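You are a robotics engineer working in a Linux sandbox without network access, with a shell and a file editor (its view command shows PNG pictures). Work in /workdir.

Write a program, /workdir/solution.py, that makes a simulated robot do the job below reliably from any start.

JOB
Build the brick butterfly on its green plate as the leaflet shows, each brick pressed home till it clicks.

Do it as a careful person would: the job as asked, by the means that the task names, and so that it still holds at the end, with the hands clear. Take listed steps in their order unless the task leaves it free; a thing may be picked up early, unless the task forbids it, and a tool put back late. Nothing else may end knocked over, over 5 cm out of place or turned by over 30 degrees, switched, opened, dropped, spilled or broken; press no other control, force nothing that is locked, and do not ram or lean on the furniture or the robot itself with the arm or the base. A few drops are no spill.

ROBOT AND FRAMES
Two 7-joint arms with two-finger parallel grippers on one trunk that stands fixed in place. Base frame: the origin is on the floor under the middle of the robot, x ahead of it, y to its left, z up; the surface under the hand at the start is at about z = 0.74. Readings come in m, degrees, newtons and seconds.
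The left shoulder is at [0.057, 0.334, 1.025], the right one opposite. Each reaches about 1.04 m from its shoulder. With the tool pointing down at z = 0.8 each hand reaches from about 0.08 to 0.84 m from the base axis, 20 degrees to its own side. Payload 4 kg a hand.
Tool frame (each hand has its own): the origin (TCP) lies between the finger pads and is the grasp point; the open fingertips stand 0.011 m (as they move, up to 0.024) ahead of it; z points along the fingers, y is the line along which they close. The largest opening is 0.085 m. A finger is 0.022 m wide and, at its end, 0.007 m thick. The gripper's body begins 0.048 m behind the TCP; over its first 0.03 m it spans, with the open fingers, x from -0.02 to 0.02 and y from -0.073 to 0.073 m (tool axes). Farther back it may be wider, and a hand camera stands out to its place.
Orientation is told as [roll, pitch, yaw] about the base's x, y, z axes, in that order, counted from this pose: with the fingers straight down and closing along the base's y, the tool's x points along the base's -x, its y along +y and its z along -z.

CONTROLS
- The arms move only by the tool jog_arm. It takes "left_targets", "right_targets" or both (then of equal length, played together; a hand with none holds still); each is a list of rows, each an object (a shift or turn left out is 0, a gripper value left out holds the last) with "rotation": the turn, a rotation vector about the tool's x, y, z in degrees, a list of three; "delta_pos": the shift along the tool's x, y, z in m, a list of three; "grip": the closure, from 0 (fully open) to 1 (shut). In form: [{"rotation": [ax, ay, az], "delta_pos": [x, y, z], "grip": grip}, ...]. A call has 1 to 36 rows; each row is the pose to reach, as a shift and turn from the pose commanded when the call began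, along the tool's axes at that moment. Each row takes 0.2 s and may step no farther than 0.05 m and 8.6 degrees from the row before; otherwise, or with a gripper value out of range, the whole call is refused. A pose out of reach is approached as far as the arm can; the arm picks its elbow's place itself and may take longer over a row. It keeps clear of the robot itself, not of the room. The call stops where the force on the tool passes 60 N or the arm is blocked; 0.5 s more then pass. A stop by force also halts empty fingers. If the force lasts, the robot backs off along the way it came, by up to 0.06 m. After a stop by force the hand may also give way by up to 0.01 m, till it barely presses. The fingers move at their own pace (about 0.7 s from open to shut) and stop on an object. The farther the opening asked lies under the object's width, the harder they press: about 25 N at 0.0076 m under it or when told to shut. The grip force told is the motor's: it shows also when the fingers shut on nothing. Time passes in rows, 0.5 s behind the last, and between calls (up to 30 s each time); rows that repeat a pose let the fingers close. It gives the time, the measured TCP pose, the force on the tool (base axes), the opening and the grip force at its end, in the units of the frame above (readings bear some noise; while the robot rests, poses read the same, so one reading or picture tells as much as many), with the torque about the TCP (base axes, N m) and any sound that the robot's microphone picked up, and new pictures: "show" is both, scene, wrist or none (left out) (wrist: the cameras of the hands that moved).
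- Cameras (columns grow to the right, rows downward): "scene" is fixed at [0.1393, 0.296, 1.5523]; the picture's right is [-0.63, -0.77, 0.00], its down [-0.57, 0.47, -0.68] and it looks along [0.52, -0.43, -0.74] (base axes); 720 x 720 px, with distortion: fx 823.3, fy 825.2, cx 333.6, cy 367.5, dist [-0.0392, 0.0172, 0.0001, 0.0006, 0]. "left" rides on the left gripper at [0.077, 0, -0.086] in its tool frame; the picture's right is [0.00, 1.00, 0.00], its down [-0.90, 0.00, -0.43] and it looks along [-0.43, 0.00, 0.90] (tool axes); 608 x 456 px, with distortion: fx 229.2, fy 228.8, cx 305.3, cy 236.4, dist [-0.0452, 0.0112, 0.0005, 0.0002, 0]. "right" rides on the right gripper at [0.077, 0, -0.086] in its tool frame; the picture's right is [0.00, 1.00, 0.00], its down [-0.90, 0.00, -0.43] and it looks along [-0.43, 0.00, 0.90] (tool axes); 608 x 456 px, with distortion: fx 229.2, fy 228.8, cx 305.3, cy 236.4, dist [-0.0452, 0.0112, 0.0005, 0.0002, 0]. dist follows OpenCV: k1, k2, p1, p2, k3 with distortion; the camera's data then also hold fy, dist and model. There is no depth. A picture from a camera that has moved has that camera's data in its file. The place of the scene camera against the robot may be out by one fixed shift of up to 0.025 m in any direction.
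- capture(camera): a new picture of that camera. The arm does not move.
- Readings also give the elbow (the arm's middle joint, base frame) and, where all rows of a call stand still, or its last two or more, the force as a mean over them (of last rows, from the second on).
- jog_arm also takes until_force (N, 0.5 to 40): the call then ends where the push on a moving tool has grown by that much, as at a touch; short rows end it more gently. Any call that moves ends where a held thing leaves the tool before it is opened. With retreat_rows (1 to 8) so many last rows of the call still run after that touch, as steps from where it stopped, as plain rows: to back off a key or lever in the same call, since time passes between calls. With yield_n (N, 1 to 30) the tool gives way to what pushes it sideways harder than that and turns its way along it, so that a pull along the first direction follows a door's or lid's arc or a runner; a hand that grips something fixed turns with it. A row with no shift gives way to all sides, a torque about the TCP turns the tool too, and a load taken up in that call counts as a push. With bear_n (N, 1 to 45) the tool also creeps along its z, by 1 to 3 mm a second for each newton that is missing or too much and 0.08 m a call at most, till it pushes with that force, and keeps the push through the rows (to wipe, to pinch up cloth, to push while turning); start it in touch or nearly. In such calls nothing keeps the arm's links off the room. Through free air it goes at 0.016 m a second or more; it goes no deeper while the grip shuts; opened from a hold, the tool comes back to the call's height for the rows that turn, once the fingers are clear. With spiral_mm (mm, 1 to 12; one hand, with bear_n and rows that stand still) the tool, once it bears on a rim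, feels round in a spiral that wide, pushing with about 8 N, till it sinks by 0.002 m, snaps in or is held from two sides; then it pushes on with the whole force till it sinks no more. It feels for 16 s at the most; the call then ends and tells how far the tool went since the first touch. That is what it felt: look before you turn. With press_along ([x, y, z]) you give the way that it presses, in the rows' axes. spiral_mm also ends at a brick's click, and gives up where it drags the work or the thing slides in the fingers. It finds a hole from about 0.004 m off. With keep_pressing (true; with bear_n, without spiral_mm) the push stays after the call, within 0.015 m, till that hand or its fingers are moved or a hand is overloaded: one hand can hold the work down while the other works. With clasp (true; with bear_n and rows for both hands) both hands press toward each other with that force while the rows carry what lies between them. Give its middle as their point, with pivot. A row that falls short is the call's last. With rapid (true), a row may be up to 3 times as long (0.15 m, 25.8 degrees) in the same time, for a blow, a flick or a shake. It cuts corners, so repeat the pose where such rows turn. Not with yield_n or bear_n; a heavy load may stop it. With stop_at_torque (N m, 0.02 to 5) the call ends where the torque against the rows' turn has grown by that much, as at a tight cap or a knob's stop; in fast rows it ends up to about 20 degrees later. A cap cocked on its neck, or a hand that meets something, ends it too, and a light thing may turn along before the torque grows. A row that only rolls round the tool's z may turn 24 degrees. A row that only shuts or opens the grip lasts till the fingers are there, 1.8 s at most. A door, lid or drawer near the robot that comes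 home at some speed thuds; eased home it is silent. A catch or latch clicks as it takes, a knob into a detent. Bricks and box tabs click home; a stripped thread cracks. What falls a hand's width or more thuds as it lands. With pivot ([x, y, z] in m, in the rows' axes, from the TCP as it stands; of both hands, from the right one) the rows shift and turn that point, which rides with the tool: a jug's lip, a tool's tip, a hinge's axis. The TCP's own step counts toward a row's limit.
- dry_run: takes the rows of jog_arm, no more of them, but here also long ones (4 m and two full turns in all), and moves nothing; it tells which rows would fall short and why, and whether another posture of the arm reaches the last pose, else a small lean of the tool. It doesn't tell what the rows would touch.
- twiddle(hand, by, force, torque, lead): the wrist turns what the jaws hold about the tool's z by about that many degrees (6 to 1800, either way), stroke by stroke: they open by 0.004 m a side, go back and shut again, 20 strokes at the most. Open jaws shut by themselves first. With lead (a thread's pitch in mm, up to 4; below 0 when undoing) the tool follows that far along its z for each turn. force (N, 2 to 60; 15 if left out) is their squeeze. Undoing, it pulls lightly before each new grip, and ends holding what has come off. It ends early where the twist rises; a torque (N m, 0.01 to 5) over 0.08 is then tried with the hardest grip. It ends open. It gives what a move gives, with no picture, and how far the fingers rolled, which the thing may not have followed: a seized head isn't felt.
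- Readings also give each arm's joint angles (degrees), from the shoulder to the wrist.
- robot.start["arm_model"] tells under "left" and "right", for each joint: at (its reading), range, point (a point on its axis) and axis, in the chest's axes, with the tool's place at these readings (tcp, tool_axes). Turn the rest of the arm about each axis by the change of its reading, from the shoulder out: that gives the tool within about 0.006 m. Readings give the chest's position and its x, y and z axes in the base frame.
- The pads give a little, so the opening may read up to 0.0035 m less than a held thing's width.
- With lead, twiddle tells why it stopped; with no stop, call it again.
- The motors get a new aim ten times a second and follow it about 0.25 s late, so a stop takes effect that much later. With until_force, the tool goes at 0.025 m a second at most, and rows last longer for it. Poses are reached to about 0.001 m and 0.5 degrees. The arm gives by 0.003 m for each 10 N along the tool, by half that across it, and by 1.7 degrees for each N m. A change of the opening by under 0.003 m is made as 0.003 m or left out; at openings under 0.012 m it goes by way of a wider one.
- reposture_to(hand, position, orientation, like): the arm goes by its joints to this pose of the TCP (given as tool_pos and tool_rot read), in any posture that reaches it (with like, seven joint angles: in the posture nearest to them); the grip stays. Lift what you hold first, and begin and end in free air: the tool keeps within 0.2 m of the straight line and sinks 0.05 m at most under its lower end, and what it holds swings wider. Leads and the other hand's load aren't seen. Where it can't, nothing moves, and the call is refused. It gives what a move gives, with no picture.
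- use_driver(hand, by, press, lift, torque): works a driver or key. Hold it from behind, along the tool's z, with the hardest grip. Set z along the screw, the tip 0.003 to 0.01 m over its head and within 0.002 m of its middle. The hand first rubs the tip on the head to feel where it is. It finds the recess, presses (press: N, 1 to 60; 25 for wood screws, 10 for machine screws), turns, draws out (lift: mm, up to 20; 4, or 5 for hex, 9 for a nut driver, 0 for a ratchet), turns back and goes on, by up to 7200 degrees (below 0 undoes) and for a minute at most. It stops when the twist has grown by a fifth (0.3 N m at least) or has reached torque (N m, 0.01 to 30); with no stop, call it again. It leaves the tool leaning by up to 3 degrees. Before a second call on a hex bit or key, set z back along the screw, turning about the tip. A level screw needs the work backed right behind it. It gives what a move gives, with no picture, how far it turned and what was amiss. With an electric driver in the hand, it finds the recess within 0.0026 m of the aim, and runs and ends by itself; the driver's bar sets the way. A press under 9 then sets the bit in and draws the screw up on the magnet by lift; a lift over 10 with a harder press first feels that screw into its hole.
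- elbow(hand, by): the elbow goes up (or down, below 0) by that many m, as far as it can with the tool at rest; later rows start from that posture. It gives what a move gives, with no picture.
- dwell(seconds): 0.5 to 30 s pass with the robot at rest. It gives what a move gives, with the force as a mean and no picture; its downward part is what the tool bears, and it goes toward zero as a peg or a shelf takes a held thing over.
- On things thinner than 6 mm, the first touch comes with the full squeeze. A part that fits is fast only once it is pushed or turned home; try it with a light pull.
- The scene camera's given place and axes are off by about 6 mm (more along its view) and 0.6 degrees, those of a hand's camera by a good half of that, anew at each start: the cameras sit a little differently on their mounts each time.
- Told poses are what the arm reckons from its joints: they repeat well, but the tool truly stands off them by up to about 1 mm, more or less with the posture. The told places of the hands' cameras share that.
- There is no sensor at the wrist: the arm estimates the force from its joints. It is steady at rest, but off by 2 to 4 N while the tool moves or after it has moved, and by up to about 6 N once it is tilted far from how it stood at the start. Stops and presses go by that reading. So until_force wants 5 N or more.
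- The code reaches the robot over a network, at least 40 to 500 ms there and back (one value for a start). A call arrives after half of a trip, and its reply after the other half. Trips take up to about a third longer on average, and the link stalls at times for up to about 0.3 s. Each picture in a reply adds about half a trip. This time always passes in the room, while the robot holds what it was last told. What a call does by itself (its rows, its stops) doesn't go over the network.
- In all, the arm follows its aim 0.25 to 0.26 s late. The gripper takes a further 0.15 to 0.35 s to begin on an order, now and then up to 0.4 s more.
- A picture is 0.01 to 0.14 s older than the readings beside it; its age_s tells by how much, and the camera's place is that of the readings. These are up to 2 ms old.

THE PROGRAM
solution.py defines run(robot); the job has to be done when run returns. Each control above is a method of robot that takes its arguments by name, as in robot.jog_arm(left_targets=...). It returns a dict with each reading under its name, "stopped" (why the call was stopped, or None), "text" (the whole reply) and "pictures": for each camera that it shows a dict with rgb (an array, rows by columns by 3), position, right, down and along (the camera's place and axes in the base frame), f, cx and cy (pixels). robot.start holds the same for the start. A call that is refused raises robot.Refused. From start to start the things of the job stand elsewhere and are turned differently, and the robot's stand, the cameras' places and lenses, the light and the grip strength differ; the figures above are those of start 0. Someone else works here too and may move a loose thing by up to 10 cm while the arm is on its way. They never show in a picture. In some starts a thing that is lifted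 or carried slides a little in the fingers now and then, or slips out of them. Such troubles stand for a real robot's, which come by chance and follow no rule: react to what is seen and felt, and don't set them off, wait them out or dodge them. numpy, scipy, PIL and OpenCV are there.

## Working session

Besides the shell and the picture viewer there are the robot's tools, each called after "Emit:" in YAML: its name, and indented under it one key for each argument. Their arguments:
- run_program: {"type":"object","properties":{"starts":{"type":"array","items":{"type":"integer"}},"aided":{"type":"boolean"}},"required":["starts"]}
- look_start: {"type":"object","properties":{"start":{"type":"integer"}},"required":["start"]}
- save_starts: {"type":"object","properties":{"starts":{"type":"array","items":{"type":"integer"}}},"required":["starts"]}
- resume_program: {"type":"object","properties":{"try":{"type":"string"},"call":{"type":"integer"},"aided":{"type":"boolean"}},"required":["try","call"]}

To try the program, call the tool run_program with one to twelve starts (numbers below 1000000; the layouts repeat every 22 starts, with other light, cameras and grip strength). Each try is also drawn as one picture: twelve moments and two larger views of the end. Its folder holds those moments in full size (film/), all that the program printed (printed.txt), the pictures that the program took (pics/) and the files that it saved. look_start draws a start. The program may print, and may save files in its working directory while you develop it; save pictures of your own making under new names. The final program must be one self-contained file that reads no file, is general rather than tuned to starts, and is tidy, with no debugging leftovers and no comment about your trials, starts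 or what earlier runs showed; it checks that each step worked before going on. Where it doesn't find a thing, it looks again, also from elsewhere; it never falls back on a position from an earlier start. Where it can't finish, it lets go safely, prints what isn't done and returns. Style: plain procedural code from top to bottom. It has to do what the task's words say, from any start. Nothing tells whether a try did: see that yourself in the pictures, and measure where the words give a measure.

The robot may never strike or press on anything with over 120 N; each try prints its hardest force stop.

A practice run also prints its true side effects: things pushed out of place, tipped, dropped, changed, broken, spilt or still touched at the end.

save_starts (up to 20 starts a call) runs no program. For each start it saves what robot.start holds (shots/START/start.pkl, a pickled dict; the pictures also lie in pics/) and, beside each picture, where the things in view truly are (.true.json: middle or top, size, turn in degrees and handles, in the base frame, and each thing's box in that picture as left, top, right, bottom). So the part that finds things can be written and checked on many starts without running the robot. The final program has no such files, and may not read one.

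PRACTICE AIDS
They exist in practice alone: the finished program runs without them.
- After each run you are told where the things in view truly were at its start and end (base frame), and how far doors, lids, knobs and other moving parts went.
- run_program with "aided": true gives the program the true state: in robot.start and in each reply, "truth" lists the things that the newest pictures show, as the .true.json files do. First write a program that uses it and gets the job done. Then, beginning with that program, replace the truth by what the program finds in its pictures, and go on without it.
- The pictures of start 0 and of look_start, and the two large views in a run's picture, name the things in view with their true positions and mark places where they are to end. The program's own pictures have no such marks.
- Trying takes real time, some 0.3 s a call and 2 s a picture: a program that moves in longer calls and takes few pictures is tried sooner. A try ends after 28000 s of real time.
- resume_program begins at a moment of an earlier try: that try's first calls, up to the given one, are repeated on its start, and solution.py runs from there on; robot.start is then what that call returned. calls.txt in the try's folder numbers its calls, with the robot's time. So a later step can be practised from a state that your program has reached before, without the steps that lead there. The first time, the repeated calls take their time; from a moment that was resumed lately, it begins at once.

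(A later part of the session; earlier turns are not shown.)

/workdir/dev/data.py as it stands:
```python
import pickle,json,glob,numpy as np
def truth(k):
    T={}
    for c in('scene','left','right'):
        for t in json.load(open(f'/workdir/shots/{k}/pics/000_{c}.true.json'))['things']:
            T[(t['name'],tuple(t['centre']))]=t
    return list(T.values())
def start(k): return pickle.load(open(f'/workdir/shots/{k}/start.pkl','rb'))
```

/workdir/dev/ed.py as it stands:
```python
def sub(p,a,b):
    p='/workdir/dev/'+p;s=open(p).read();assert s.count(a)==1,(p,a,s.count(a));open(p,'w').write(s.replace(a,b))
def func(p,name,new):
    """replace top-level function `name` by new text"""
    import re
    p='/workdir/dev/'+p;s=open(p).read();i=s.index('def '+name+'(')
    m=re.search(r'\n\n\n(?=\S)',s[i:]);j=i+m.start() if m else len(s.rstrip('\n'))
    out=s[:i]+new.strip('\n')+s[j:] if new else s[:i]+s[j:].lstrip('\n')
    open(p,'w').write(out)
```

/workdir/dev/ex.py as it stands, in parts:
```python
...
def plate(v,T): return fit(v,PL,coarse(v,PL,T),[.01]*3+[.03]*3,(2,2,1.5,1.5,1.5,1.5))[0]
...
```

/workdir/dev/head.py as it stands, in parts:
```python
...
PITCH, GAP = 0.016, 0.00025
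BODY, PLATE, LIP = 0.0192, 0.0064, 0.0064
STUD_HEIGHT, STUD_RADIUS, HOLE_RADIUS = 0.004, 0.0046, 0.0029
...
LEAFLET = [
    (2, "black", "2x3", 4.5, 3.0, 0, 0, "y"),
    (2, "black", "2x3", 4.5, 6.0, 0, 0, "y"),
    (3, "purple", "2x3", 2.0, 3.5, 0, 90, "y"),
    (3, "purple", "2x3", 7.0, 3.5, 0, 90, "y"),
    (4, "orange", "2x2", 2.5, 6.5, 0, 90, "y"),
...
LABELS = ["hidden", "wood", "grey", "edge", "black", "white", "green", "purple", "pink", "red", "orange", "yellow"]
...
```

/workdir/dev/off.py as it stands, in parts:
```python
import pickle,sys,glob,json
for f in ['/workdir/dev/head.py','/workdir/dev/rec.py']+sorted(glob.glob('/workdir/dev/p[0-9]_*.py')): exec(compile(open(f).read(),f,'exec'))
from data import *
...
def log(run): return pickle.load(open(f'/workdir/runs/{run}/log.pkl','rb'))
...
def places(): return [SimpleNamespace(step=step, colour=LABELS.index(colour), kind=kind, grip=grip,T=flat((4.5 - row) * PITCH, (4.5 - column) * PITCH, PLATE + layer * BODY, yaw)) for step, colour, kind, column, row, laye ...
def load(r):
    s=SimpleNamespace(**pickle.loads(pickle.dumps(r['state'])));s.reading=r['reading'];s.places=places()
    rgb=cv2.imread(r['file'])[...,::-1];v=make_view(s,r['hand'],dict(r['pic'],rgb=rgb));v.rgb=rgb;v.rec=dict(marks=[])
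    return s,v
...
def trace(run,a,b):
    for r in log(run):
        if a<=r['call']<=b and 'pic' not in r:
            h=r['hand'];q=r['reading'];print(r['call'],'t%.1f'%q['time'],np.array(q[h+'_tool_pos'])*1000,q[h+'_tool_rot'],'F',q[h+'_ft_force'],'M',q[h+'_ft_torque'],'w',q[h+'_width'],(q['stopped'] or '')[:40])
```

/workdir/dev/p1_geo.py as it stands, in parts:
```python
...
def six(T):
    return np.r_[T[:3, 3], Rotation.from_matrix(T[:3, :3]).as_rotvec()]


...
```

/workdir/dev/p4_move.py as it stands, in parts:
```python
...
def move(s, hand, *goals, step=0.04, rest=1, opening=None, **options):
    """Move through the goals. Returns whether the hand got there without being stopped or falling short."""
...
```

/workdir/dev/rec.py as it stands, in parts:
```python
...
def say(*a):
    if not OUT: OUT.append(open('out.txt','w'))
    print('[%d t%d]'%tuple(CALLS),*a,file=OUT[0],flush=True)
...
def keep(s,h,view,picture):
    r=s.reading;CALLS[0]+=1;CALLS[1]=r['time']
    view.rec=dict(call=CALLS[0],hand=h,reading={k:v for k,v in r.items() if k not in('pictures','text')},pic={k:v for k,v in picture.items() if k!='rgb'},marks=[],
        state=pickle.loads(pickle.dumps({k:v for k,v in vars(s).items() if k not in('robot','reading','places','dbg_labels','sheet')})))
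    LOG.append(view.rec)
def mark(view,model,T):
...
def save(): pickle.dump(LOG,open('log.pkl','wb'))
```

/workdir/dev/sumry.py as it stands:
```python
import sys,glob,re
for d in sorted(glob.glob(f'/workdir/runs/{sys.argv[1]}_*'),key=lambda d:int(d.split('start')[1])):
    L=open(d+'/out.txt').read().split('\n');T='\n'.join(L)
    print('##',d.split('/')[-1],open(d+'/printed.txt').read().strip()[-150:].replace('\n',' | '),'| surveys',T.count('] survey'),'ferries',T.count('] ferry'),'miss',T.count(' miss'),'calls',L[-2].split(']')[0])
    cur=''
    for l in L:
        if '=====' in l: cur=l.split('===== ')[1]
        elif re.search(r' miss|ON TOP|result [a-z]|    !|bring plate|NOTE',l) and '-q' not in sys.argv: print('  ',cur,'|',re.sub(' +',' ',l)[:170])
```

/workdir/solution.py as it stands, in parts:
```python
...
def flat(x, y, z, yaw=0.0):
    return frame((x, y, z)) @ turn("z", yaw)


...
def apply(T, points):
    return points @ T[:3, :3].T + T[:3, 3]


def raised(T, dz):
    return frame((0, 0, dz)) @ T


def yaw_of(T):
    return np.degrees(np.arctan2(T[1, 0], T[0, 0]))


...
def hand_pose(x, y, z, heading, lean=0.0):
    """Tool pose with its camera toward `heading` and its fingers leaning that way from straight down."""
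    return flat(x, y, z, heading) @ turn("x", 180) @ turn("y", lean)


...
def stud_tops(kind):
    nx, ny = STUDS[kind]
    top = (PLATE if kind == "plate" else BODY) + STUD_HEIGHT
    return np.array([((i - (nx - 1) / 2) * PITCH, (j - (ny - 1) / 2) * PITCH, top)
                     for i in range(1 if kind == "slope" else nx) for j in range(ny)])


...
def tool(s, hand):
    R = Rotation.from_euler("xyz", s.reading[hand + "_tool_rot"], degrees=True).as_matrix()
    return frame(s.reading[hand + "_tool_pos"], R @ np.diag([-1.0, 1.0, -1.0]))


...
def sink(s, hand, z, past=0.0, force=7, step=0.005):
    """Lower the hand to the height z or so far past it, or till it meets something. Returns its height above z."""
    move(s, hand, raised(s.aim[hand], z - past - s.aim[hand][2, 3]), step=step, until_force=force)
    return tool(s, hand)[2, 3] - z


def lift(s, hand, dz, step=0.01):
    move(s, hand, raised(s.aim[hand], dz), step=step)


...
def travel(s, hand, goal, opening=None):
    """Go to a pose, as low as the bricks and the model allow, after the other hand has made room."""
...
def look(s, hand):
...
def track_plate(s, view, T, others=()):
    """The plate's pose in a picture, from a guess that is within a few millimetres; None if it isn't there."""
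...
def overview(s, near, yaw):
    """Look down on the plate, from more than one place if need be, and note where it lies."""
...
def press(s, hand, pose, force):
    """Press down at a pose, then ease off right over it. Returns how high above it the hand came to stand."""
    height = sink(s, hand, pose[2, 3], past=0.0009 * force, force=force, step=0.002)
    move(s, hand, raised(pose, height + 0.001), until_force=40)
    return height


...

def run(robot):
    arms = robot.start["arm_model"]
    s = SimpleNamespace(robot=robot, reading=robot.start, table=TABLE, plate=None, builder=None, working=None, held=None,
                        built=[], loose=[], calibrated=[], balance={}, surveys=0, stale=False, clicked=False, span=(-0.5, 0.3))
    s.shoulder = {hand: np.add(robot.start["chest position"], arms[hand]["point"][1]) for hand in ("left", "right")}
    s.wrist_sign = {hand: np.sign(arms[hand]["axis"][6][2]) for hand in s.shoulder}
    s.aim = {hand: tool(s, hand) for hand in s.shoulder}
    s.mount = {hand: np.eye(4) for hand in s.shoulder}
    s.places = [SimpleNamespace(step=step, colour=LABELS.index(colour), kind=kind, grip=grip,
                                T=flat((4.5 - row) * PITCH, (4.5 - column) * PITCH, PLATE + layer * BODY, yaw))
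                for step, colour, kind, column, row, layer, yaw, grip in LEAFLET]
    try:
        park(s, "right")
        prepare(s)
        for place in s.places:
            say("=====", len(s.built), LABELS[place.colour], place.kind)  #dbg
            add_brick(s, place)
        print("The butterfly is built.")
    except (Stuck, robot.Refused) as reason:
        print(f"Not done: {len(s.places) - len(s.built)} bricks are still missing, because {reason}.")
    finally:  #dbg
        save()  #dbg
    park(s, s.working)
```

```bash
cd /workdir && awk '/===== 12/{f=1} f' runs/017_start0/out.txt | grep -vE "identify|ferry|put down" | cut -c1-150 | head -42; cd dev; python -c "
from off import *
trace('017_start0',377,389)"
```

```text
[365 t873] ===== 12 black slope
[370 t888]   pick right studs [ 559.36 -554.98  783.8   180.      0.     67.4 ] short 0.6 width 0.0092 24.7
[373 t895]   held free [-0.29  0.57  0.46] [-0.09  0.03  0.01] 0.85 firm [ 0.37  7.74 44.05] [ 0.01  0.01 -0.06] 0.85
[373 t895]   plate [ 675.2  -219.48  740.32   -0.03    0.08   16.49] share 0.90 wrong 0
[376 t900]   held free [-0.48 -0.07 -0.32] [-0.32  0.02 -0.09] 0.71 firm [ 0.12  7.58 44.13] [ 0.01 -0.    0.06] 0.79
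[376 t900]   plate [ 675.24 -219.54  740.46   -0.04    0.08   16.45] share 0.91 wrong 0
[380 t912]   PRESS slope [0. 0.] off [ 0.72 -0.35] [-0.02  0.06] h1 2.5 False h2 0.1 miss
[385 t924]   ON TOP 0.8 False
[387 t930]   ON TOP 0.5 False
[394 t940]   held free [ 0.28 -1.22 -0.32] [-0.38 -0.07 -0.14] 0.59 firm [-0.92  8.19 44.1 ] [-0.04 -0.1   0.11] 0.59
[394 t940]   plate [ 674.92 -213.83  739.97   -0.07    0.04   15.64] share 0.31 wrong 0
[400 t956]   ON TOP 0.3 False
[402 t962]   ON TOP 0.3 False
[407 t970] result None
[411 t978]   plate [ 674.25 -218.11  740.37   -0.01    0.27   16.29] share 0.89 wrong 0
[411 t978] ===== 13 yellow 2x2
[418 t994]   pick right x [ 568.17 -339.43  771.82  180.      0.     -6.02] short -0.3 width 0.0316 24.4
[421 t1001]   held free [ 0.17 -0.48  0.73] [ 0.15 -0.03  0.11] 0.93 firm [ 0.18 -0.17 30.95] [ 0.02  0.02 -0.07] 0.95
[421 t1001]   plate [ 674.07 -218.16  740.69    0.01    0.15   16.31] share 0.91 wrong 0
[424 t1006]   held free [ 0.08 -0.92  0.84] [ 0.33 -0.    0.07] 0.92 firm [ 0.6  -0.08 30.94] [ 0.   -0.01 -0.04] 0.90
[424 t1006]   plate [ 674.46 -218.21  740.6    -0.01    0.14   16.32] share 0.88 wrong 0
[428 t1015]   PRESS 2x2 [0. 0.] off [0.01 0.09] [0.42 0.39] h1 3.3 False h2 0.3 CLICK
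[428 t1015] result None
[432 t1022]   plate [ 673.13 -218.26  740.54   -0.01    0.36   16.32] share 0.91 wrong 0
[432 t1022] ===== 14 black 2x2
[437 t1036]   pick right x [ 542.38 -255.77  771.82  180.     -0.    -14.28] short 0.3 width 0.0316 25.0
[440 t1042]   held free [ 0.25 -0.93  0.03] [ 0.16 -0.02  0.09] 0.85 firm [ 0.93 -0.26 31.81] [ 0.01 -0.02 -0.08] 0.85
[440 t1042]   plate [ 673.31 -218.35  740.47   -0.02   -0.02   16.38] share 0.82 wrong 0
[443 t1047]   held free [ 0.16 -0.97 -0.42] [ 0.39 -0.04  0.19] 0.92 firm [ 1.24 -0.17 31.95] [ 0.04 -0.08 -0.16] 0.92
[443 t1047]   plate [ 673.19 -218.36  740.7    -0.01    0.3    16.37] share 0.87 wrong 0
[447 t1057]   PRESS 2x2 [0. 0.] off [0.69 0.04] [ 0.4  -0.28] h1 2.8 False h2 -0.1 CLICK
[447 t1057] result None
[448 t1059]     ! right heard: pop off 1.5
[451 t1065]   plate [ 671.01 -218.21  740.38    0.01    0.34   16.64] share 0.89 wrong 0
[451 t1065] ===== 15 white round
[456 t1077]   pick right y [ 545.17 -191.24  772.5   180.      0.     16.51] short 0.8 width 0.0156 24.9
[459 t1083]   held free [1.36 0.33 2.19] [ 0.04  0.8  -0.  ] 0.91 firm [ 0.01 -0.3  32.94] [ 0.01  0.06 -0.  ] 0.86
[459 t1083]   plate [ 671.5  -218.4   740.73    0.08    0.03   16.64] share 0.84 wrong 0
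[462 t1087]   held free [ 0.87 -0.14  1.29] [-0.01 -0.09 -0.  ] 0.85 firm [ 1.4  -0.14 30.75] [-0.02  0.1   0.  ] 0.90
[462 t1087]   plate [ 671.43 -218.51  740.92    0.15    0.07   16.58] share 0.88 wrong 0
[464 t1092]   PRESS round [0. 0.] off [-0.42 -0.18] [-0.81  0.24] h1 3.8 True h2 3.8 CLICK
[464 t1092] result None
377 t902.9 [ 651.2 -226.1  836.3] [0.2, 0.0, 106.6] F [-1.9, 1.0, 1.1] M [-0.11, -0.34, 0.18] w 0.0092 
378 t907.2 [ 652.  -226.3  812.7] [0.2, 0.0, 106.6] F [-1.8, 0.8, 1.1] M [-0.08, -0.23, 0.09] w 0.0092 stopped in row 16 (right hand): the forc
379 t911.3 [ 652.3 -227.4  810.3] [0.4, 0.0, 106.6] F [-1.4, 0.8, 1.9] M [-0.1, 0.15, 0.05] w 0.0096 stopped in row 16 (right hand): the forc
380 t912.8 [ 651.  -226.1  810.3] [0.3, 0.0, 106.6] F [0.1, 0.6, -0.4] M [-0.11, -0.05, 0.01] w 0.0092 
381 t914.6 [ 651.1 -225.6  810.4] [-0.1, -0.2, 106.7] F [-0.4, 0.7, -0.6] M [0.07, -0.16, -0.06] w 0.0156 
382 t916.6 [ 651.3 -225.6  824.6] [-0.2, -0.2, 106.6] F [-1.5, 0.7, -1.2] M [0.04, -0.25, -0.17] w 0.016 
383 t918.4 [ 651.2 -225.6  824.3] [-0.1, -0.2, 106.6] F [-1.5, 0.8, -1.2] M [0.01, -0.23, -0.17] w 0.0 
384 t923.2 [ 652.6 -225.3  814.1] [-0.2, 0.3, 106.6] F [-1.6, -0.1, 3.1] M [0.12, -0.1, -0.07] w 0.0 stopped in row 20 (right hand): the forc
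385 t924.8 [ 651.  -226.6  814.1] [-0.1, -0.1, 106.6] F [0.2, 1.3, 0.4] M [0.11, 0.02, -0.01] w 0.0 
386 t928.8 [ 652.5 -226.4  813.8] [-0.1, 0.1, 106.6] F [-1.1, 1.1, 2.9] M [0.14, -0.11, 0.06] w 0.0 stopped in row 15 (right hand): the forc
387 t930.1 [ 651.2 -226.   813.9] [0.5, -0.2, 106.3] F [-0.7, 0.5, 0.7] M [0.0, -0.19, 0.12] w 0.0 
388 t931.8 [ 651.2 -226.2  824.8] [0.4, -0.2, 106.3] F [-1.7, 0.6, -0.5] M [-0.11, -0.56, -0.27] w 0.0 
389 t933.5 [ 651.1 -226.2  824.6] [0.5, -0.3, 106.3] F [-1.7, 0.6, -0.7] M [-0.12, -0.55, -0.28] w 0.016 
```

View /workdir/runs/017_start0/film.png

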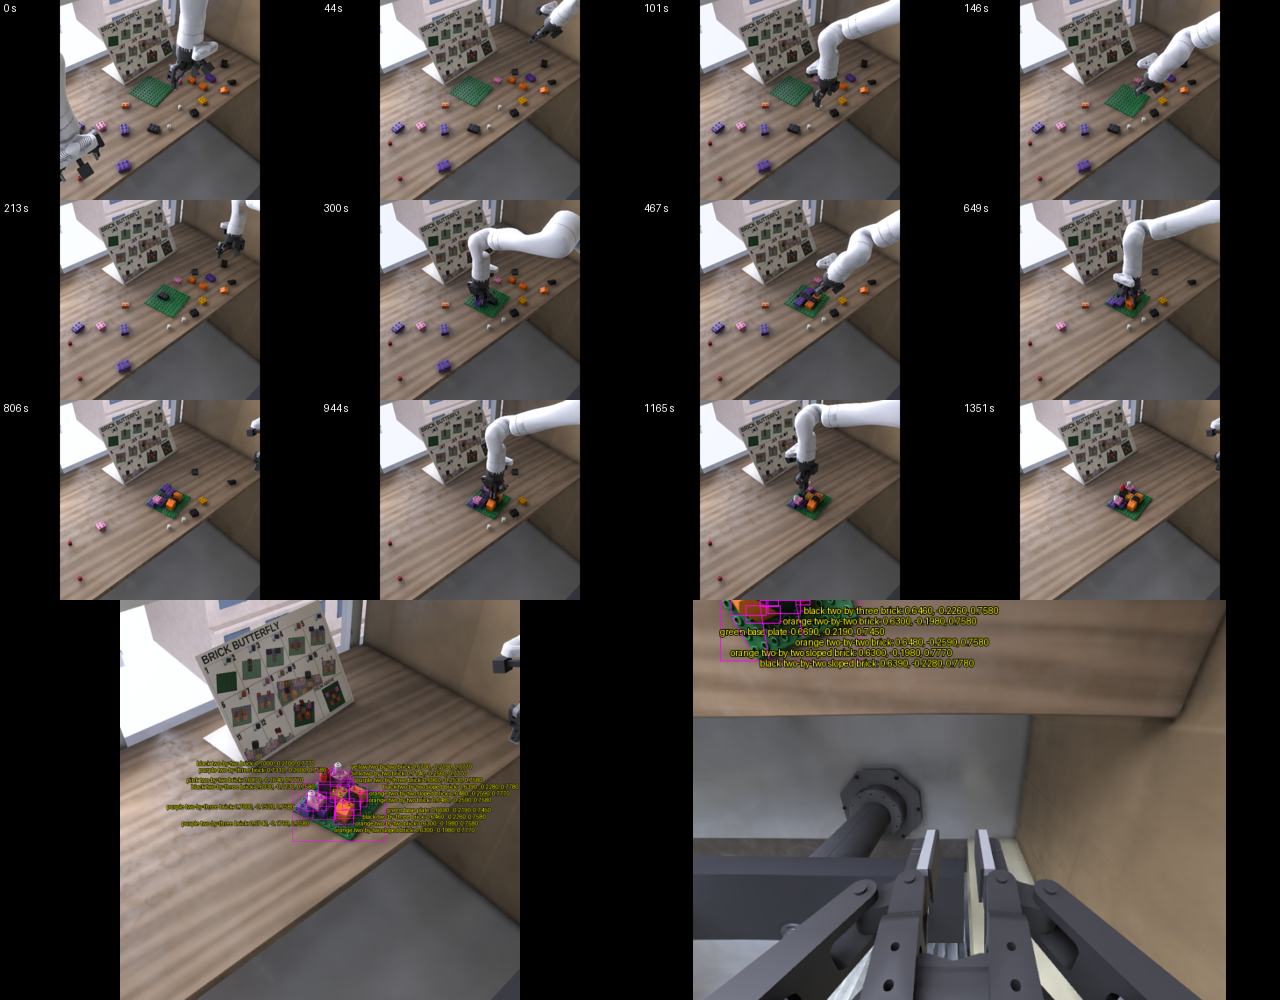

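```bash
cd /workdir/dev
cat > sounds.py <<'E'
import sys,re,pickle,glob
for run in sys.argv[1:]:
    L=pickle.load(open(f'/workdir/runs/{run}/log.pkl','rb'))
    print(run,{k for r in L for k in r['reading']} if 0 else '')
    T=open(f'/workdir/runs/{run}/out.txt').read().split('\n')
    marks=[(int(re.match(r'\[(\d+)',l)[1]),l.split('===== ')[1].split()[0]) for l in T if '=====' in l]
    o=[]
    for r in L:
        if 'pic' not in r and r['reading'].get('heard'): o.append('%s@%d:%s'%([m for c,m in marks if c<r['call']][-1],r['call'],r['reading']['heard']))
    print(' '.join(o))
E
python sounds.py 017_start0 017_start3 017_start14; python -c "
from off import *
print(log('017_start0')[5]['reading'].keys())
trace('017_start0',403,408);trace('017_start0',445,449);trace('017_start0',463,466);trace('017_start0',499,503)"; awk '/===== 12/{f=1} f' ../runs/017_start3/out.txt | grep -vE "identify|ferry|put down" | cut -c1-150 | head -22
```

```text
017_start0 
0@77:click 1@100:click 2@121:click 3@147:click 4@169:click 5@190:click 6@221:click 7@256:click 8@275:click 9@306:click 10@327:click 11@360:click 12@407:click 13@427:click 14@446:click 14@448:pop 15@464:click 15@465:pop 16@483:click 17@501:click, click 17@502:pop 18@534:click 19@566:click
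017_start3 
0@83:click 1@120:click 2@141:click 3@162:click 4@185:click 5@216:click 6@247:click 7@278:click 8@297:click 9@330:click 10@352:click 11@373:click 12@419:click 13@439:click 14@468:click 15@498:click 16@527:click 17@556:click 18@587:click 19@651:click
017_start14 
0@53:click 1@90:click 2@111:click 3@133:click 4@154:click 5@185:click 6@217:click 7@248:click 8@279:click 9@314:click 10@335:click 11@356:click 12@375:click 13@406:click 14@490:click 15@509:click 16@538:click 17@558:click 18@588:click 19@620:click
dict_keys(['stopped', 'time', 'left_tool_pos', 'left_tool_rot', 'left_ft_force', 'left_mean force', 'left_ft_torque', 'left_width', 'left_finger_force', 'left_joint angles', 'left_elbow', 'right_tool_pos', 'right_tool_rot', 'right_ft_force', 'right_mean force', 'right_ft_torque', 'right_width', 'right_finger_force', 'right_joint angles', 'right_elbow', "left joints allow a turn about the tool's z of", 'chest position', 'chest axes'])
403 t963.5 [ 651.2 -226.   824.7] [0.7, -0.3, 106.3] F [-1.2, 0.6, -0.7] M [0.03, -0.34, -0.16] w 0.0 
404 t965.3 [ 651.2 -226.1  824.7] [0.7, -0.2, 106.3] F [-1.1, 0.4, -0.7] M [0.04, -0.32, -0.16] w 0.016 
405 t966.7 [ 651.1 -226.1  824.6] [0.7, -0.2, 106.3] F [-1.1, 0.5, -0.7] M [0.05, -0.33, -0.16] w 0.016 
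406 t968.5 [ 651.2 -225.9  809.5] [0.4, 0.2, 106.3] F [-1.1, 0.6, 0.3] M [0.2, -0.27, 0.12] w 0.016 
407 t970.3 [ 651.1 -226.   809.9] [0.4, 0.2, 106.2] F [-1.7, 0.3, 0.6] M [0.28, -0.28, 0.12] w 0.0092 
408 t972.0 [ 651.1 -226.   809.9] [0.4, 0.2, 106.2] F [-1.2, 0.3, -0.5] M [0.28, -0.29, 0.1] w 0.0156 
445 t1052.6 [ 703.4 -209.9  800.9] [0.1, -0.1, -163.9] F [-1.8, 0.5, 0.3] M [0.13, -0.34, 0.06] w 0.0316 stopped in row 6 (right hand): the force
446 t1056.0 [ 704.1 -209.7  798. ] [0.2, 0.2, -163.9] F [-2.6, 0.6, 3.6] M [0.04, -0.36, 0.16] w 0.0316 stopped in row 12 (right hand): the forc
447 t1057.6 [ 701.5 -209.9  798.5] [0.0, -0.6, -163.3] F [-1.3, 0.5, 0.7] M [0.02, -0.31, 0.12] w 0.0316 
448 t1059.5 [ 701.6 -209.7  798.6] [0.0, -0.8, -163.9] F [-1.1, 0.9, 0.4] M [0.07, -0.25, 0.01] w 0.0384 
449 t1061.9 [ 701.8 -209.6  828.6] [0.0, -0.8, -163.9] F [-1.7, 1.0, -0.6] M [0.08, -0.2, -0.08] w 0.0384 
463 t1090.8 [ 692.  -154.5  823.8] [-0.1, 0.5, -163.4] F [-1.0, 1.1, 1.4] M [0.01, -0.25, 0.16] w 0.0156 
464 t1092.8 [ 691.5 -154.2  820.3] [-0.1, 0.5, -163.3] F [-1.4, 0.4, -2.0] M [-0.02, -0.21, 0.02] w 0.0156 stopped in row 5 (right hand): the force
465 t1094.6 [ 691.8 -154.5  821. ] [-0.1, 0.5, -163.4] F [-1.3, 0.5, -1.0] M [-0.06, -0.24, 0.0] w 0.0224 
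466 t1097.0 [ 691.7 -153.7  851.2] [-0.1, 0.5, -163.4] F [-1.5, 0.8, -0.7] M [0.03, -0.08, -0.18] w 0.0224 
499 t1170.2 [ 701.1 -210.1  824.6] [0.0, 1.2, -163.3] F [-1.0, 1.0, 2.0] M [-0.07, -0.13, 0.17] w 0.0316 
500 t1172.5 [ 701.6 -210.3  819. ] [0.0, 1.2, -163.3] F [-1.8, 0.5, 1.0] M [0.17, -0.36, 0.22] w 0.0316 stopped in row 7 (right hand): the force
501 t1175.9 [ 701.9 -210.2  816. ] [0.1, 1.8, -163.3] F [-0.7, 1.2, 3.3] M [0.12, -0.06, 0.04] w 0.0316 stopped in row 12 (right hand): the forc
502 t1177.3 [ 700.1 -210.6  816.5] [0.0, 0.6, -163.8] F [-0.1, 1.9, 1.4] M [-0.1, -0.09, 0.08] w 0.0316 
503 t1179.1 [ 700.2 -210.6  816.4] [-0.4, 0.3, -163.8] F [-0.7, 1.4, 0.6] M [-0.03, 0.01, 0.05] w 0.0384 
[378 t755] ===== 12 black slope
[383 t766]   pick right studs [ 528.28 -414.76  783.2  -180.      0.    -74.57] short 0.0 width 0.0092 32.8
[387 t775]   held free [-0.48 -1.98  4.55] [ 2.2   0.07 -0.08] 0.68 firm [ 0.2  -8.61 43.56] [ 0.03 -0.02 -0.02] 0.61
[387 t775] result askew
[397 t796]   pick right studs [ 537.52 -320.29  783.2   180.      0.      2.51] short 0.2 width 0.0096 32.9
[400 t802]   held free [-0.48  0.43  0.97] [ 0.44  0.05 -0.09] 0.86 firm [-0.79 -7.56 43.65] [-0.03 -0.02  0.13] 0.79
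[400 t802]   plate [ 693.77 -271.65  739.93   -0.      0.05    4.2 ] share 0.88 wrong 0
[403 t805]   held free [-0.3   0.27  0.8 ] [ 0.43 -0.01 -0.  ] 0.82 firm [-0.57 -7.7  43.64] [ 0.   -0.04  0.05] 0.86
[403 t805]   plate [ 693.57 -271.71  739.84    0.      0.07    4.19] share 0.87 wrong 0
[407 t816]   PRESS slope [0. 0.] off [-0.21  0.22] [ 0.31 -0.21] h1 2.7 False h2 -0.1 miss
[412 t826]   ON TOP 0.3 False
[414 t831]   ON TOP 0.1 False
[419 t838] result None
[423 t846]   plate [ 691.91 -272.1   739.94   -0.03    0.18    4.03] share 0.81 wrong 0
[423 t846] ===== 13 yellow 2x2
[430 t859]   pick right x [ 678.31 -544.7   771.22  180.      0.    -39.01] short -0.4 width 0.0316 32.8
[433 t866]   held free [-0.11  0.17  0.06] [ 0.32  0.02 -0.03] 0.97 firm [-0.14  0.11 31.1 ] [-0.02 -0.1   0.04] 0.97
[433 t866]   plate [ 691.36 -271.96  739.92    0.05    0.07    4.08] share 0.93 wrong 0
[436 t870]   held free [0.22 0.18 0.08] [ 0.53  0.01 -0.09] 1.00 firm [-0.12 -0.21 31.07] [-0.01 -0.18  0.09] 1.00
[436 t870]   plate [ 691.42 -271.81  739.74    0.04    0.1     4.09] share 0.91 wrong 0
[440 t878]   PRESS 2x2 [0. 0.] off [ 0.03 -0.06] [0.25 0.12] h1 3.2 False h2 0.2 CLICK
[440 t878] result None
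```

```bash
cd /workdir && f=$(ls shots/3/pics/*right.true.json | head -1); python -c "
import json;d=json.load(open('$f'));print(type(d));print(json.dumps(d)[:700])"; ls runs/017_start0 runs/017_start0/film | head -40 | tr '\n' ' '; cd dev;  python -c "
from off import *
trace('017_start3',404,420);trace('017_start14',372,377)"
```

```text
<class 'dict'>
{"time_s": 0.0, "things": [{"name": "green base plate", "centre": [0.703, -0.27, 0.745], "size": [0.16, 0.16, 0.011], "yaw": -86.0, "tilt": 0, "foot_top_z": [0.74, 0.751], "box": [254, 239, 334, 306]}, {"name": "black two-by-three brick", "centre": [0.751, 0.077, 0.752], "size": [0.048, 0.032, 0.023], "yaw": -114.0, "tilt": 0, "foot_top_z": [0.74, 0.763], "box": [435, 282, 463, 304]}, {"name": "black two-by-three brick", "centre": [0.565, -0.22, 0.752], "size": [0.048, 0.032, 0.023], "yaw": 148.0, "tilt": 0, "foot_top_z": [0.74, 0.763], "box": [307, 201, 335, 233]}, {"name": "purple two-by-three brick", "centre": [0.682, 0.006, 0.752], "size": [0.048, 0.032, 0.023], "yaw": 156.0, "tilt": 0, 
runs/017_start0: calls.txt film film.png log.pkl out.txt pics printed.txt solution.py  runs/017_start0/film: 00_0s.png 01_44s.png 02_101s.png 03_146s.png 04_213s.png 05_300s.png 06_467s.png 07_649s.png 08_806s.png 09_944s.png 10_1165s.png 11_1351s.png 404 t807.2 [ 669.5 -273.1  835.8] [0.1, 0.0, -85.6] F [-0.6, 1.3, 0.9] M [-0.17, -0.13, 0.07] w 0.0092 
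405 t811.2 [ 669.  -272.7  811.8] [0.0, 0.0, -85.6] F [-0.1, 2.3, 2.5] M [-0.23, -0.02, 0.0] w 0.0092 stopped in row 17 (right hand): the forc
406 t815.2 [ 670.6 -272.4  809. ] [0.4, 0.1, -85.6] F [-0.4, 0.5, 4.6] M [-0.05, -0.03, 0.0] w 0.0092 stopped in row 17 (right hand): the forc
407 t816.3 [ 667.7 -273.5  809.1] [-0.4, 0.1, -86.0] F [1.6, 0.8, 1.1] M [0.08, 0.15, 0.0] w 0.0092 
408 t817.7 [ 667.7 -273.4  809. ] [-0.4, 0.1, -86.0] F [0.6, -0.4, 1.1] M [0.15, 0.07, -0.07] w 0.0168 
409 t819.4 [ 668.3 -274.   823.7] [-0.4, 0.1, -86.0] F [0.0, 0.2, -0.5] M [0.13, 0.03, -0.1] w 0.0168 
410 t820.8 [ 668.3 -274.   823.7] [-0.4, 0.1, -86.0] F [-0.1, 0.4, -0.6] M [0.1, 0.01, -0.1] w 0.0 
411 t825.5 [ 669.6 -274.4  813. ] [-0.2, 0.0, -86.0] F [0.2, 1.3, 4.6] M [-0.07, 0.18, 0.0] w 0.0 stopped in row 20 (right hand): the forc
412 t826.5 [ 668.6 -273.1  812.9] [-0.4, 0.1, -85.7] F [0.3, 1.2, 1.7] M [-0.07, -0.09, 0.05] w 0.0 
413 t830.3 [ 670.1 -273.1  812.8] [-0.5, 0.1, -85.7] F [-1.9, -0.1, 3.9] M [-0.12, -0.18, 0.01] w 0.0 stopped in row 16 (right hand): the forc
414 t831.3 [ 668.2 -273.4  812.8] [0.1, -0.1, -85.7] F [1.2, 0.4, 1.1] M [-0.08, 0.08, -0.06] w 0.0 
415 t832.6 [ 668.8 -273.4  823.9] [0.1, -0.1, -85.7] F [0.6, 0.0, 0.7] M [0.1, 0.11, -0.16] w 0.0 
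416 t834.0 [ 668.7 -273.4  823.7] [0.1, -0.1, -85.7] F [0.8, 0.0, 0.6] M [0.11, 0.14, -0.15] w 0.016 
417 t835.1 [ 668.7 -273.4  823.7] [0.1, -0.1, -85.7] F [0.8, 0.2, 0.7] M [0.08, 0.14, -0.16] w 0.016 
418 t836.7 [ 668.7 -273.3  808.2] [0.1, -0.1, -85.7] F [0.5, 0.2, 3.3] M [0.12, 0.09, 0.04] w 0.016 
419 t838.1 [ 668.7 -273.4  809. ] [0.1, -0.1, -85.7] F [-1.0, 1.0, 3.4] M [-0.08, -0.05, -0.07] w 0.0092 
420 t839.6 [ 668.4 -273.2  808.4] [0.1, -0.1, -85.7] F [1.4, -0.4, 1.6] M [0.12, 0.17, 0.0] w 0.0168 
373 t795.6 [ 621.  -226.2  835. ] [0.1, 0.0, 122.6] F [-0.8, 1.7, -0.9] M [-0.17, -0.27, 0.19] w 0.0092 
374 t799.5 [ 621.6 -225.9  812.1] [0.1, 0.0, 122.6] F [-0.2, 1.7, -0.1] M [-0.11, -0.1, 0.32] w 0.0092 stopped in row 16 (right hand): the forc
375 t803.4 [ 624.1 -226.1  809.2] [-0.2, 0.1, 122.5] F [-1.7, 0.8, 3.4] M [-0.17, 0.02, 0.18] w 0.0092 stopped in row 15 (right hand): the forc
376 t804.5 [ 620.9 -226.3  809.4] [-0.3, 0.2, 122.6] F [-0.2, 1.2, 0.6] M [-0.1, -0.1, 0.18] w 0.0092 
377 t805.9 [ 620.6 -226.5  809.3] [-0.1, 0.0, 122.6] F [-1.0, 1.4, -0.2] M [-0.18, -0.17, 0.22] w 0.016 
```

```bash
cd /workdir/dev && cat > build.py <<'E'
"""build.py [final] | build.py resume RUN CALL BODY.py [NOW]  (state of the last capture at or before CALL; NOW = call whose readings hold)"""
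import glob,sys,os,pickle,base64,zlib
os.chdir('/workdir/dev')
final='final' in sys.argv
parts=['head.py']+([] if final else ['rec.py'])+sorted(glob.glob('p[0-9]_*.py'))
src='\n\n\n'.join(open(p).read().strip('\n') for p in parts)+'\n'
if final: src=''.join(l for l in src.splitlines(True) if not l.rstrip().endswith('#dbg'))
if 'resume' in sys.argv:
    run,call,body=sys.argv[2],int(sys.argv[3]),open(sys.argv[4]).read()
    L=pickle.load(open(f'/workdir/runs/{run}/log.pkl','rb'))
    rec=[r for r in L if 'pic' in r and r['call']<=call][-1];now=[r for r in L if r['call']<=call][-1]
    sheet=next((r['sheet'] for r in L if 'sheet' in r),None)
    blob=base64.b64encode(zlib.compress(pickle.dumps((rec['state'],now['reading'],sheet,rec['call']==call))))
    src+=f'''
def run(robot):
    import base64,zlib
    state,reading,sheet,exact=pickle.loads(zlib.decompress(base64.b64decode({blob!r})))
    s=SimpleNamespace(**state);s.robot=robot;s.reading=reading;CALLS[0]={call}
    s.sheet=sheet if sheet is not None else np.array([[1.0,0.0]])
    s.places=[SimpleNamespace(step=step, colour=LABELS.index(colour), kind=kind, grip=grip,T=flat((4.5 - row) * PITCH, (4.5 - column) * PITCH, PLATE + layer * BODY, yaw)) for step, colour, kind, column, row, layer, yaw, grip in LEAFLET]
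    if not exact: s.aim={{h:tool(s,h) for h in s.aim}}
    try: body(s)
    except Stuck as e: print('stuck',e)
    finally: save()
'''+body
open('/workdir/solution.py','w').write(src);compile(src,'solution.py','exec');print(len(src.splitlines()),'lines')
E
python - <<'E'
from ed import *
sub('rec.py','''    LOG.append(view.rec)''','''    if hasattr(s,'sheet') and not any('sheet' in r for r in LOG): view.rec['sheet']=s.sheet
    LOG.append(view.rec)''')
open('rec.py','a').write('''def truth_now(s,h,only=''):
    r=s.robot.capture(camera=h);CALLS[0]+=1;LOG.append(dict(call=CALLS[0],hand=h,reading=LOG[-1]['reading'],pic={},marks=[]))
    t=r['truth'];t=t['things'] if isinstance(t,dict) else t
    say('truth',*['%s %s z%d %s t%s;'%(k['name'].replace('two-by-','').replace(' brick',''),(apply(inv(s.plate),np.array(k['centre']))[:2]*1000).round(),k['centre'][2]*1000,k['foot_top_z'],k['tilt']) for k in t if only in k['name'] and k['centre'][2]>.77])
''')
E
cat > x1.py <<'E'
def body(s):
    h=s.builder;s.working=None
    overview(s,s.plate[:2,3],yaw_of(s.plate))
    for k in (15,17,12):
        p=s.places[k];mid=apply(s.plate@p.T,stud_tops(p.kind).mean(0))
        travel(s,h,hand_pose(mid[0]-.04,mid[1],.74+.125,0),opening=.085);truth_now(s,h)
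    for k in (15,16,18,19,13,12,10,11,8,9,15,12):
        p=s.places[k];mid=apply(s.plate@p.T,stud_tops(p.kind).mean(0))
        if k in (10,11): mid=apply(s.plate@p.T,np.array([-.016,0,BODY+STUD_HEIGHT]))
        if k==13: mid=apply(s.plate@p.T,np.array([-.006,0,BODY+STUD_HEIGHT]))
        top=hand_pose(*mid+(0,0,.024),yaw_of(s.plate)+90)
        if k in (10,11,13): continue
        travel(s,h,raised(top,.012),opening=0)
        h1=sink(s,h,top[2,3],past=.006,step=.002);a=s.reading.get('heard')
        s.clicked=False;h2=press(s,h,top,30)
        say(k,p.kind,'h %.1f %.1f'%(h1*1000,h2*1000),a,s.clicked)
        lift(s,h,.02)
        T=track_plate(s,look(s,h),s.plate)
        if T is not None: s.plate=T
E
python build.py resume 017_start0 571 x1.py
```

```text
1287 lines
```

Emit:
resume_program:
  try: "017_start0"
  call: 571
  aided: true

```text
start 0: the program ran to its end; ended at 1499 s after 64 calls; force stops 0; side effects: none; picture: runs/018_start0/film.png
truly, at the start (base frame, m): green base plate middle [0.784, -0.202, 0.745], turned -165.0 degrees; black two-by-three brick middle [0.591, -0.06, 0.752], turned 28.0 degrees; black two-by-three brick middle [0.686, -0.644, 0.752], turned 127.0 degrees; purple two-by-three brick middle [0.667, 0.04, 0.752], turned -27.0 degrees; purple two-by-three brick middle [0.802, 0.19, 0.752], turned -77.0 degrees; orange two-by-two brick middle [0.636, -0.415, 0.752], turned 95.0 degrees; orange two-by-two brick middle [0.702, -0.405, 0.752], turned -82.0 degrees; purple two-by-three brick middle [0.654, -0.494, 0.752], turned -5.0 degrees; purple two-by-three brick middle [0.53, 0.137, 0.752], turned 74.0 degrees; orange two-by-two sloped brick middle [0.551, -0.475, 0.752], turned 41.0 degrees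; orange two-by-two sloped brick middle [0.781, -0.044, 0.752], turned -37.0 degrees; pink two-by-two brick middle [0.749, -0.346, 0.752], turned 111.0 degrees; pink two-by-two brick middle [0.744, 0.108, 0.752], turned 88.0 degrees; black two-by-two sloped brick middle [0.567, -0.558, 0.752], turned -23.0 degrees; yellow two-by-two brick middle [0.569, -0.34, 0.752], turned 174.0 degrees; black two-by-two brick middle [0.543, -0.256, 0.752], turned -104.0 degrees
truly, at the end (base frame, m): green base plate middle [0.674, -0.218, 0.745], turned -163.0 degrees; black two-by-three brick middle [0.697, -0.211, 0.758], turned 17.0 degrees; black two-by-three brick middle [0.651, -0.225, 0.758], turned 17.0 degrees; purple two-by-three brick middle [0.704, -0.151, 0.758], turned -73.0 degrees; purple two-by-three brick middle [0.736, -0.258, 0.758], turned -73.0 degrees; orange two-by-two brick middle [0.635, -0.196, 0.758], turned 17.0 degrees; orange two-by-two brick middle [0.653, -0.258, 0.758], turned -163.0 degrees; purple two-by-three brick middle [0.678, -0.175, 0.758], turned -73.0 degrees; purple two-by-three brick middle [0.701, -0.252, 0.758], turned -73.0 degrees; orange two-by-two sloped brick middle [0.635, -0.196, 0.777], turned 107.0 degrees; orange two-by-two sloped brick middle [0.653, -0.258, 0.777], turned -73.0 degrees; pink two-by-two brick middle [0.692, -0.163, 0.777], turned 107.0 degrees; pink two-by-two brick middle [0.719, -0.255, 0.777], turned 107.0 degrees; black two-by-two sloped brick middle [0.644, -0.227, 0.777], turned -163.0 degrees; yellow two-by-two brick middle [0.675, -0.218, 0.777], turned -163.0 degrees; black two-by-two brick middle [0.706, -0.209, 0.779], turned -73.0 degrees
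```

```bash
cd /workdir; d=$(ls -d runs/018*); echo $d; grep -v plate $d/out.txt | cut -c1-900
```

```text
runs/018_start0
[576 t1362] truth orange two sloped [-32.  31.] z777 [0.766, 0.789] t0; orange two sloped [-32. -32.] z777 [0.766, 0.789] t0; pink two [33. 48.] z777 [0.766, 0.789] t1; pink two [ 32. -48.] z777 [0.766, 0.789] t0; black two sloped [-31.  -0.] z778 [0.766, 0.789] t0; yellow two [ 1. -0.] z777 [0.766, 0.789] t1; black two [32. -0.] z777 [0.766, 0.789] t0;
[578 t1365] truth orange two sloped [-32.  31.] z777 [0.766, 0.789] t0; orange two sloped [-32. -32.] z777 [0.766, 0.789] t0; pink two [33. 48.] z777 [0.766, 0.789] t1; pink two [ 32. -48.] z777 [0.766, 0.789] t0; black two sloped [-31.  -0.] z778 [0.766, 0.789] t0; yellow two [ 1. -0.] z777 [0.766, 0.789] t1; black two [32. -0.] z777 [0.766, 0.789] t0;
[580 t1368] truth orange two sloped [-32.  31.] z777 [0.766, 0.789] t0; orange two sloped [-32. -32.] z777 [0.766, 0.789] t0; pink two [33. 48.] z777 [0.766, 0.789] t1; pink two [ 32. -48.] z777 [0.766, 0.789] t0; black two sloped [-31.  -0.] z778 [0.766, 0.789] t0; yellow two [ 1. -0.] z777 [0.766, 0.789] t1; black two [32. -0.] z777 [0.766, 0.789] t0;
[584 t1382] 15 round h 0.5 0.3 click False
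[590 t1396] 16 round h -0.1 -0.4 None False
[595 t1409]     ! right heard: pop off 28.2
[596 t1410] 18 round h 0.1 0.7 None False
[602 t1424] 19 round h 0.4 0.7 None False
[608 t1438] 12 slope h 0.0 0.0 None False
[614 t1452] 8 slope h -0.2 -0.2 None False
[620 t1465] 9 slope h -0.3 -0.4 None False
[626 t1479] 15 round h 0.6 0.5 None False
[633 t1496] 12 slope h -0.6 -0.6 None False
```

```bash
cd /workdir/dev
cat > x2.py <<'E'
def rep(s,h,tag,ref):
    T=tool(s,h);r=s.reading
    say(tag,'d',((T-ref)[:3,3]*1000).round(1),'rot',np.degrees(six(T@inv(ref))[3:]).round(1),'F',r[h+'_ft_force'],'M',r[h+'_ft_torque'],(r['stopped'] or '')[:18],r.get('heard') or '')
def body(s):
    h=s.builder;s.working=None
    overview(s,s.plate[:2,3],yaw_of(s.plate))
    for mode in ('steps','bear','bearyield3','spiral','force'):
        p=s.places[8];mid=apply(s.plate@p.T,stud_tops(p.kind).mean(0))
        top=hand_pose(*mid+(0,0,.024),yaw_of(s.plate))
        travel(s,h,raised(top,.012),opening=0);rep(s,h,mode+' air',top)
        move(s,h,raised(top,.002),step=.003);rep(s,h,' near',top)
        if mode=='steps':
            for d in (2,4,7,10,13,7,2,0):
                move(s,h,raised(top,-d/1000),step=.002,rest=2,rapid=False);rep(s,h,' cmd -%d'%d,top)
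        elif mode=='force':
            move(s,h,raised(top,-.03),step=.001,until_force=25);rep(s,h,' stop',top)
            move(s,h,rest=3,rapid=False);rep(s,h,' rest',top)
        else:
            o=dict(bear_n=25)
            if mode=='bearyield3': o['yield_n']=3
            if mode=='spiral': o['spiral_mm']=1
            t=s.reading['time'];move(s,h,rest=12,**o);rep(s,h,' bear t%.1f'%(s.reading['time']-t),top)
            move(s,h,rest=3,rapid=False);rep(s,h,' rest',top)
        s.aim[h]=tool(s,h);move(s,h,raised(s.aim[h],.02),rest=3,rapid=False);rep(s,h,' up20',top);s.aim[h]=tool(s,h)
        T=track_plate(s,look(s,h),s.plate)
        if T is not None: say(' plate moved',((T-s.plate)[:3,3]*1000).round(1));s.plate=T
E
python build.py resume 017_start0 571 x2.py
```

```text
1294 lines
```

Emit:
resume_program:
  try: "017_start0"
  call: 571

```text
start 0: the program ran to its end; ended at 1450 s after 39 calls; force stops 0; side effects: none; picture: runs/019_start0/film.png
truly, at the start (base frame, m): green base plate middle [0.784, -0.202, 0.745], turned -165.0 degrees; black two-by-three brick middle [0.591, -0.06, 0.752], turned 28.0 degrees; black two-by-three brick middle [0.686, -0.644, 0.752], turned 127.0 degrees; purple two-by-three brick middle [0.667, 0.04, 0.752], turned -27.0 degrees; purple two-by-three brick middle [0.802, 0.19, 0.752], turned -77.0 degrees; orange two-by-two brick middle [0.636, -0.415, 0.752], turned 95.0 degrees; orange two-by-two brick middle [0.702, -0.405, 0.752], turned -82.0 degrees; purple two-by-three brick middle [0.654, -0.494, 0.752], turned -5.0 degrees; purple two-by-three brick middle [0.53, 0.137, 0.752], turned 74.0 degrees; orange two-by-two sloped brick middle [0.551, -0.475, 0.752], turned 41.0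 degrees; orange two-by-two sloped brick middle [0.781, -0.044, 0.752], turned -37.0 degrees; pink two-by-two brick middle [0.749, -0.346, 0.752], turned 111.0 degrees; pink two-by-two brick middle [0.744, 0.108, 0.752], turned 88.0 degrees; black two-by-two sloped brick middle [0.567, -0.558, 0.752], turned -23.0 degrees; yellow two-by-two brick middle [0.569, -0.34, 0.752], turned 174.0 degrees; black two-by-two brick middle [0.543, -0.256, 0.752], turned -104.0 degrees
truly, at the end (base frame, m): green base plate middle [0.667, -0.219, 0.745], turned -163.0 degrees; black two-by-three brick middle [0.69, -0.212, 0.758], turned 17.0 degrees; black two-by-three brick middle [0.644, -0.226, 0.758], turned 17.0 degrees; purple two-by-three brick middle [0.697, -0.152, 0.758], turned -73.0 degrees; purple two-by-three brick middle [0.729, -0.259, 0.758], turned -73.0 degrees; orange two-by-two brick middle [0.627, -0.198, 0.758], turned 17.0 degrees; orange two-by-two brick middle [0.646, -0.259, 0.758], turned -163.0 degrees; purple two-by-three brick middle [0.671, -0.176, 0.758], turned -73.0 degrees; purple two-by-three brick middle [0.694, -0.253, 0.758], turned -73.0 degrees; orange two-by-two sloped brick middle [0.627, -0.198, 0.777], turned 107.0 degrees; orange two-by-two sloped brick middle [0.646, -0.259, 0.777], turned -73.0 degrees; pink two-by-two brick middle [0.684, -0.164, 0.777], turned 107.0 degrees; pink two-by-two brick middle [0.712, -0.256, 0.777], turned 107.0 degrees; black two-by-two sloped brick middle [0.637, -0.228, 0.778], turned -163.0 degrees; yellow two-by-two brick middle [0.667, -0.219, 0.777], turned -163.0 degrees; black two-by-two brick middle [0.698, -0.21, 0.777], turned -73.0 degrees
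```

```bash
cd /workdir; d=$(ls -d runs/019*); grep -v "plate \[" $d/out.txt | sed 's/^\[[0-9]* t[0-9]*\]//' | tr -s ' ' | cut -c1-330
```

```text
 steps air d [ 0.6 -0.4 11.5] rot [-0.2 -0.1 0. ] F [-0.8, 0.5, -0.9] M [0.19, -0.09, 0.02] 
 near d [ 0.5 -0.3 1.9] rot [-0.2 -0.1 0. ] F [-1.7, 0.5, 0.8] M [0.16, -0.32, 0.09] 
 cmd -2 d [ 0.8 -0.1 0.2] rot [-0.2 -0.1 0. ] F [-2.6, -0.1, 4.1] M [0.17, -0.12, 0.01] 
 cmd -4 d [ 0.8 -0.1 0.2] rot [-0.2 -0.1 0. ] F [-3.5, -0.5, 7.0] M [0.17, -0.08, 0.02] 
 cmd -7 d [ 1.1 -0. 0.1] rot [-0.2 -0.1 0. ] F [-5.0, -0.8, 11.7] M [0.14, -0.02, 0.04] 
 cmd -10 d [ 1.1 -0. 0.1] rot [-0.2 -0.2 0. ] F [-5.8, -0.5, 16.0] M [0.14, 0.01, 0.01] 
 cmd -13 d [ 1.2 -0. 0.1] rot [-0.2 -0.2 0. ] F [-7.5, -1.0, 20.6] M [0.14, 0.08, 0.01] 
 cmd -7 d [ 1.3 -0. 0.1] rot [-0.2 -0.2 0. ] F [-4.1, 0.1, 11.3] M [0.16, -0.05, 0.01] 
 cmd -2 d [ 1.3 -0. 0.2] rot [-0.1 -0.1 0. ] F [-1.3, 0.8, 3.5] M [0.2, -0.15, 0.01] 
 cmd -0 d [ 0.5 -1. 0.1] rot [-0.2 0. 0. ] F [-0.9, 0.4, 0.1] M [0.21, -0.06, 0.05] 
 up20 d [ 0.8 -0. 20.1] rot [-0.2 -0.1 0. ] F [-1.2, -0.3, -1.6] M [0.38, -0.08, -0.21] 
 plate moved [0.5 0. 0.1]
 bear air d [-0.9 -0.6 11.4] rot [ 0.2 -0.2 -0. ] F [-0.7, 1.3, 1.1] M [-0.07, -0.17, 0.16] 
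 near d [-0.7 -0.6 1.9] rot [ 0.2 -0.2 -0. ] F [-0.2, 0.6, 1.5] M [0.07, 0.0, 0.17] 
 bear t3.4 d [ 1. 0.1 -0.5] rot [ 0.1 -0.4 -0. ] F [-7.3, -1.5, 24.9] M [0.03, 0.23, 0.03] 
 rest d [ 1. 0.1 -0.5] rot [ 0.1 -0.4 -0. ] F [-7.1, -1.4, 24.8] M [0.04, 0.23, 0.04] 
 up20 d [-0.1 -0.2 3.5] rot [ 0.2 -0.2 -0. ] F [-0.6, 0.6, 0.2] M [0.14, -0.17, -0.15] 
 plate moved [0.7 0.3 0.2]
 bearyield3 air d [-0. -0.3 11.8] rot [-0.2 0.2 -0.1] F [-1.4, 1.8, -0.6] M [-0.05, -0.32, 0.01] 
 near d [ 0.1 -0.2 1.8] rot [-0.2 0.2 -0.1] F [-1.1, 1.2, 0.9] M [0.01, -0.06, 0.21] 
 bear t3.3 d [ 1.3 0.1 -0.5] rot [ 0.2 -0.4 -0.1] F [-2.3, 0.7, 24.6] M [-0.05, -0.05, 0.17] 
 rest d [ 1.3 0.1 -0.5] rot [ 0.2 -0.4 -0.1] F [-2.3, 0.8, 24.6] M [-0.06, -0.05, 0.17] 
 up20 d [-2.2 -0.8 2.8] rot [ 0.2 0.5 -0.1] F [-1.0, 2.0, -0.8] M [-0.07, -0.15, -0.03] 
 plate moved [-2.8 -0.2 -0.1]
 spiral air d [-0.4 -0.1 12.4] rot [-0.1 -0. -0.2] F [-1.3, 0.1, 1.2] M [0.2, -0.21, 0.04] 
 near d [-0.3 -0.1 1.5] rot [-0.1 -0. -0.2] F [-1.6, 1.0, 2.0] M [0.05, -0.3, 0.06] 
 ! right the right tool went since the first touch: [0.0, 0.0001, 0.0] off 2.0
 bear t17.8 d [ 0.2 -0. -0.1] rot [-0.2 -0.4 0.6] F [-2.7, 0.5, 8.3] M [0.05, -0.55, -0.03] 
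 rest d [ 0.2 -0. -0.1] rot [-0. -0.3 0.8] F [-2.2, 0.1, 8.6] M [0.06, -0.46, -0.02] 
 up20 d [-2.1 -0.5 14.3] rot [-0.2 -0.1 -0.1] F [-1.4, 0.6, -0.4] M [0.03, -0.14, -0.01] 
 plate moved [-0.9 -0.6 -0.2]
 force air d [-0.2 -0.9 11.5] rot [-0.2 0. -0.3] F [-1.1, 1.4, 1.6] M [-0.03, -0.06, 0.08] 
 near d [ 0.2 -0.9 1.5] rot [-0.2 0. -0.3] F [-1.4, 0.9, 2.4] M [0.01, -0.2, 0.09] 
 stop d [ 1.2 -0.4 -0.1] rot [0.1 0.1 0.2] F [-1.6, 0.0, 1.8] M [0.13, -0.18, 0.06] stopped in row 21 
 rest d [ 0.7 0.1 -0.1] rot [-0. 0.1 0.2] F [0.0, -0.6, 3.1] M [0.1, -0.2, 0.07] 
 up20 d [ 0.9 -0.3 19.6] rot [0.1 0.1 0.2] F [-1.1, 0.1, 1.2] M [0.13, -0.2, -0.09] 
 plate moved [0.2 0.7 0.1]
```

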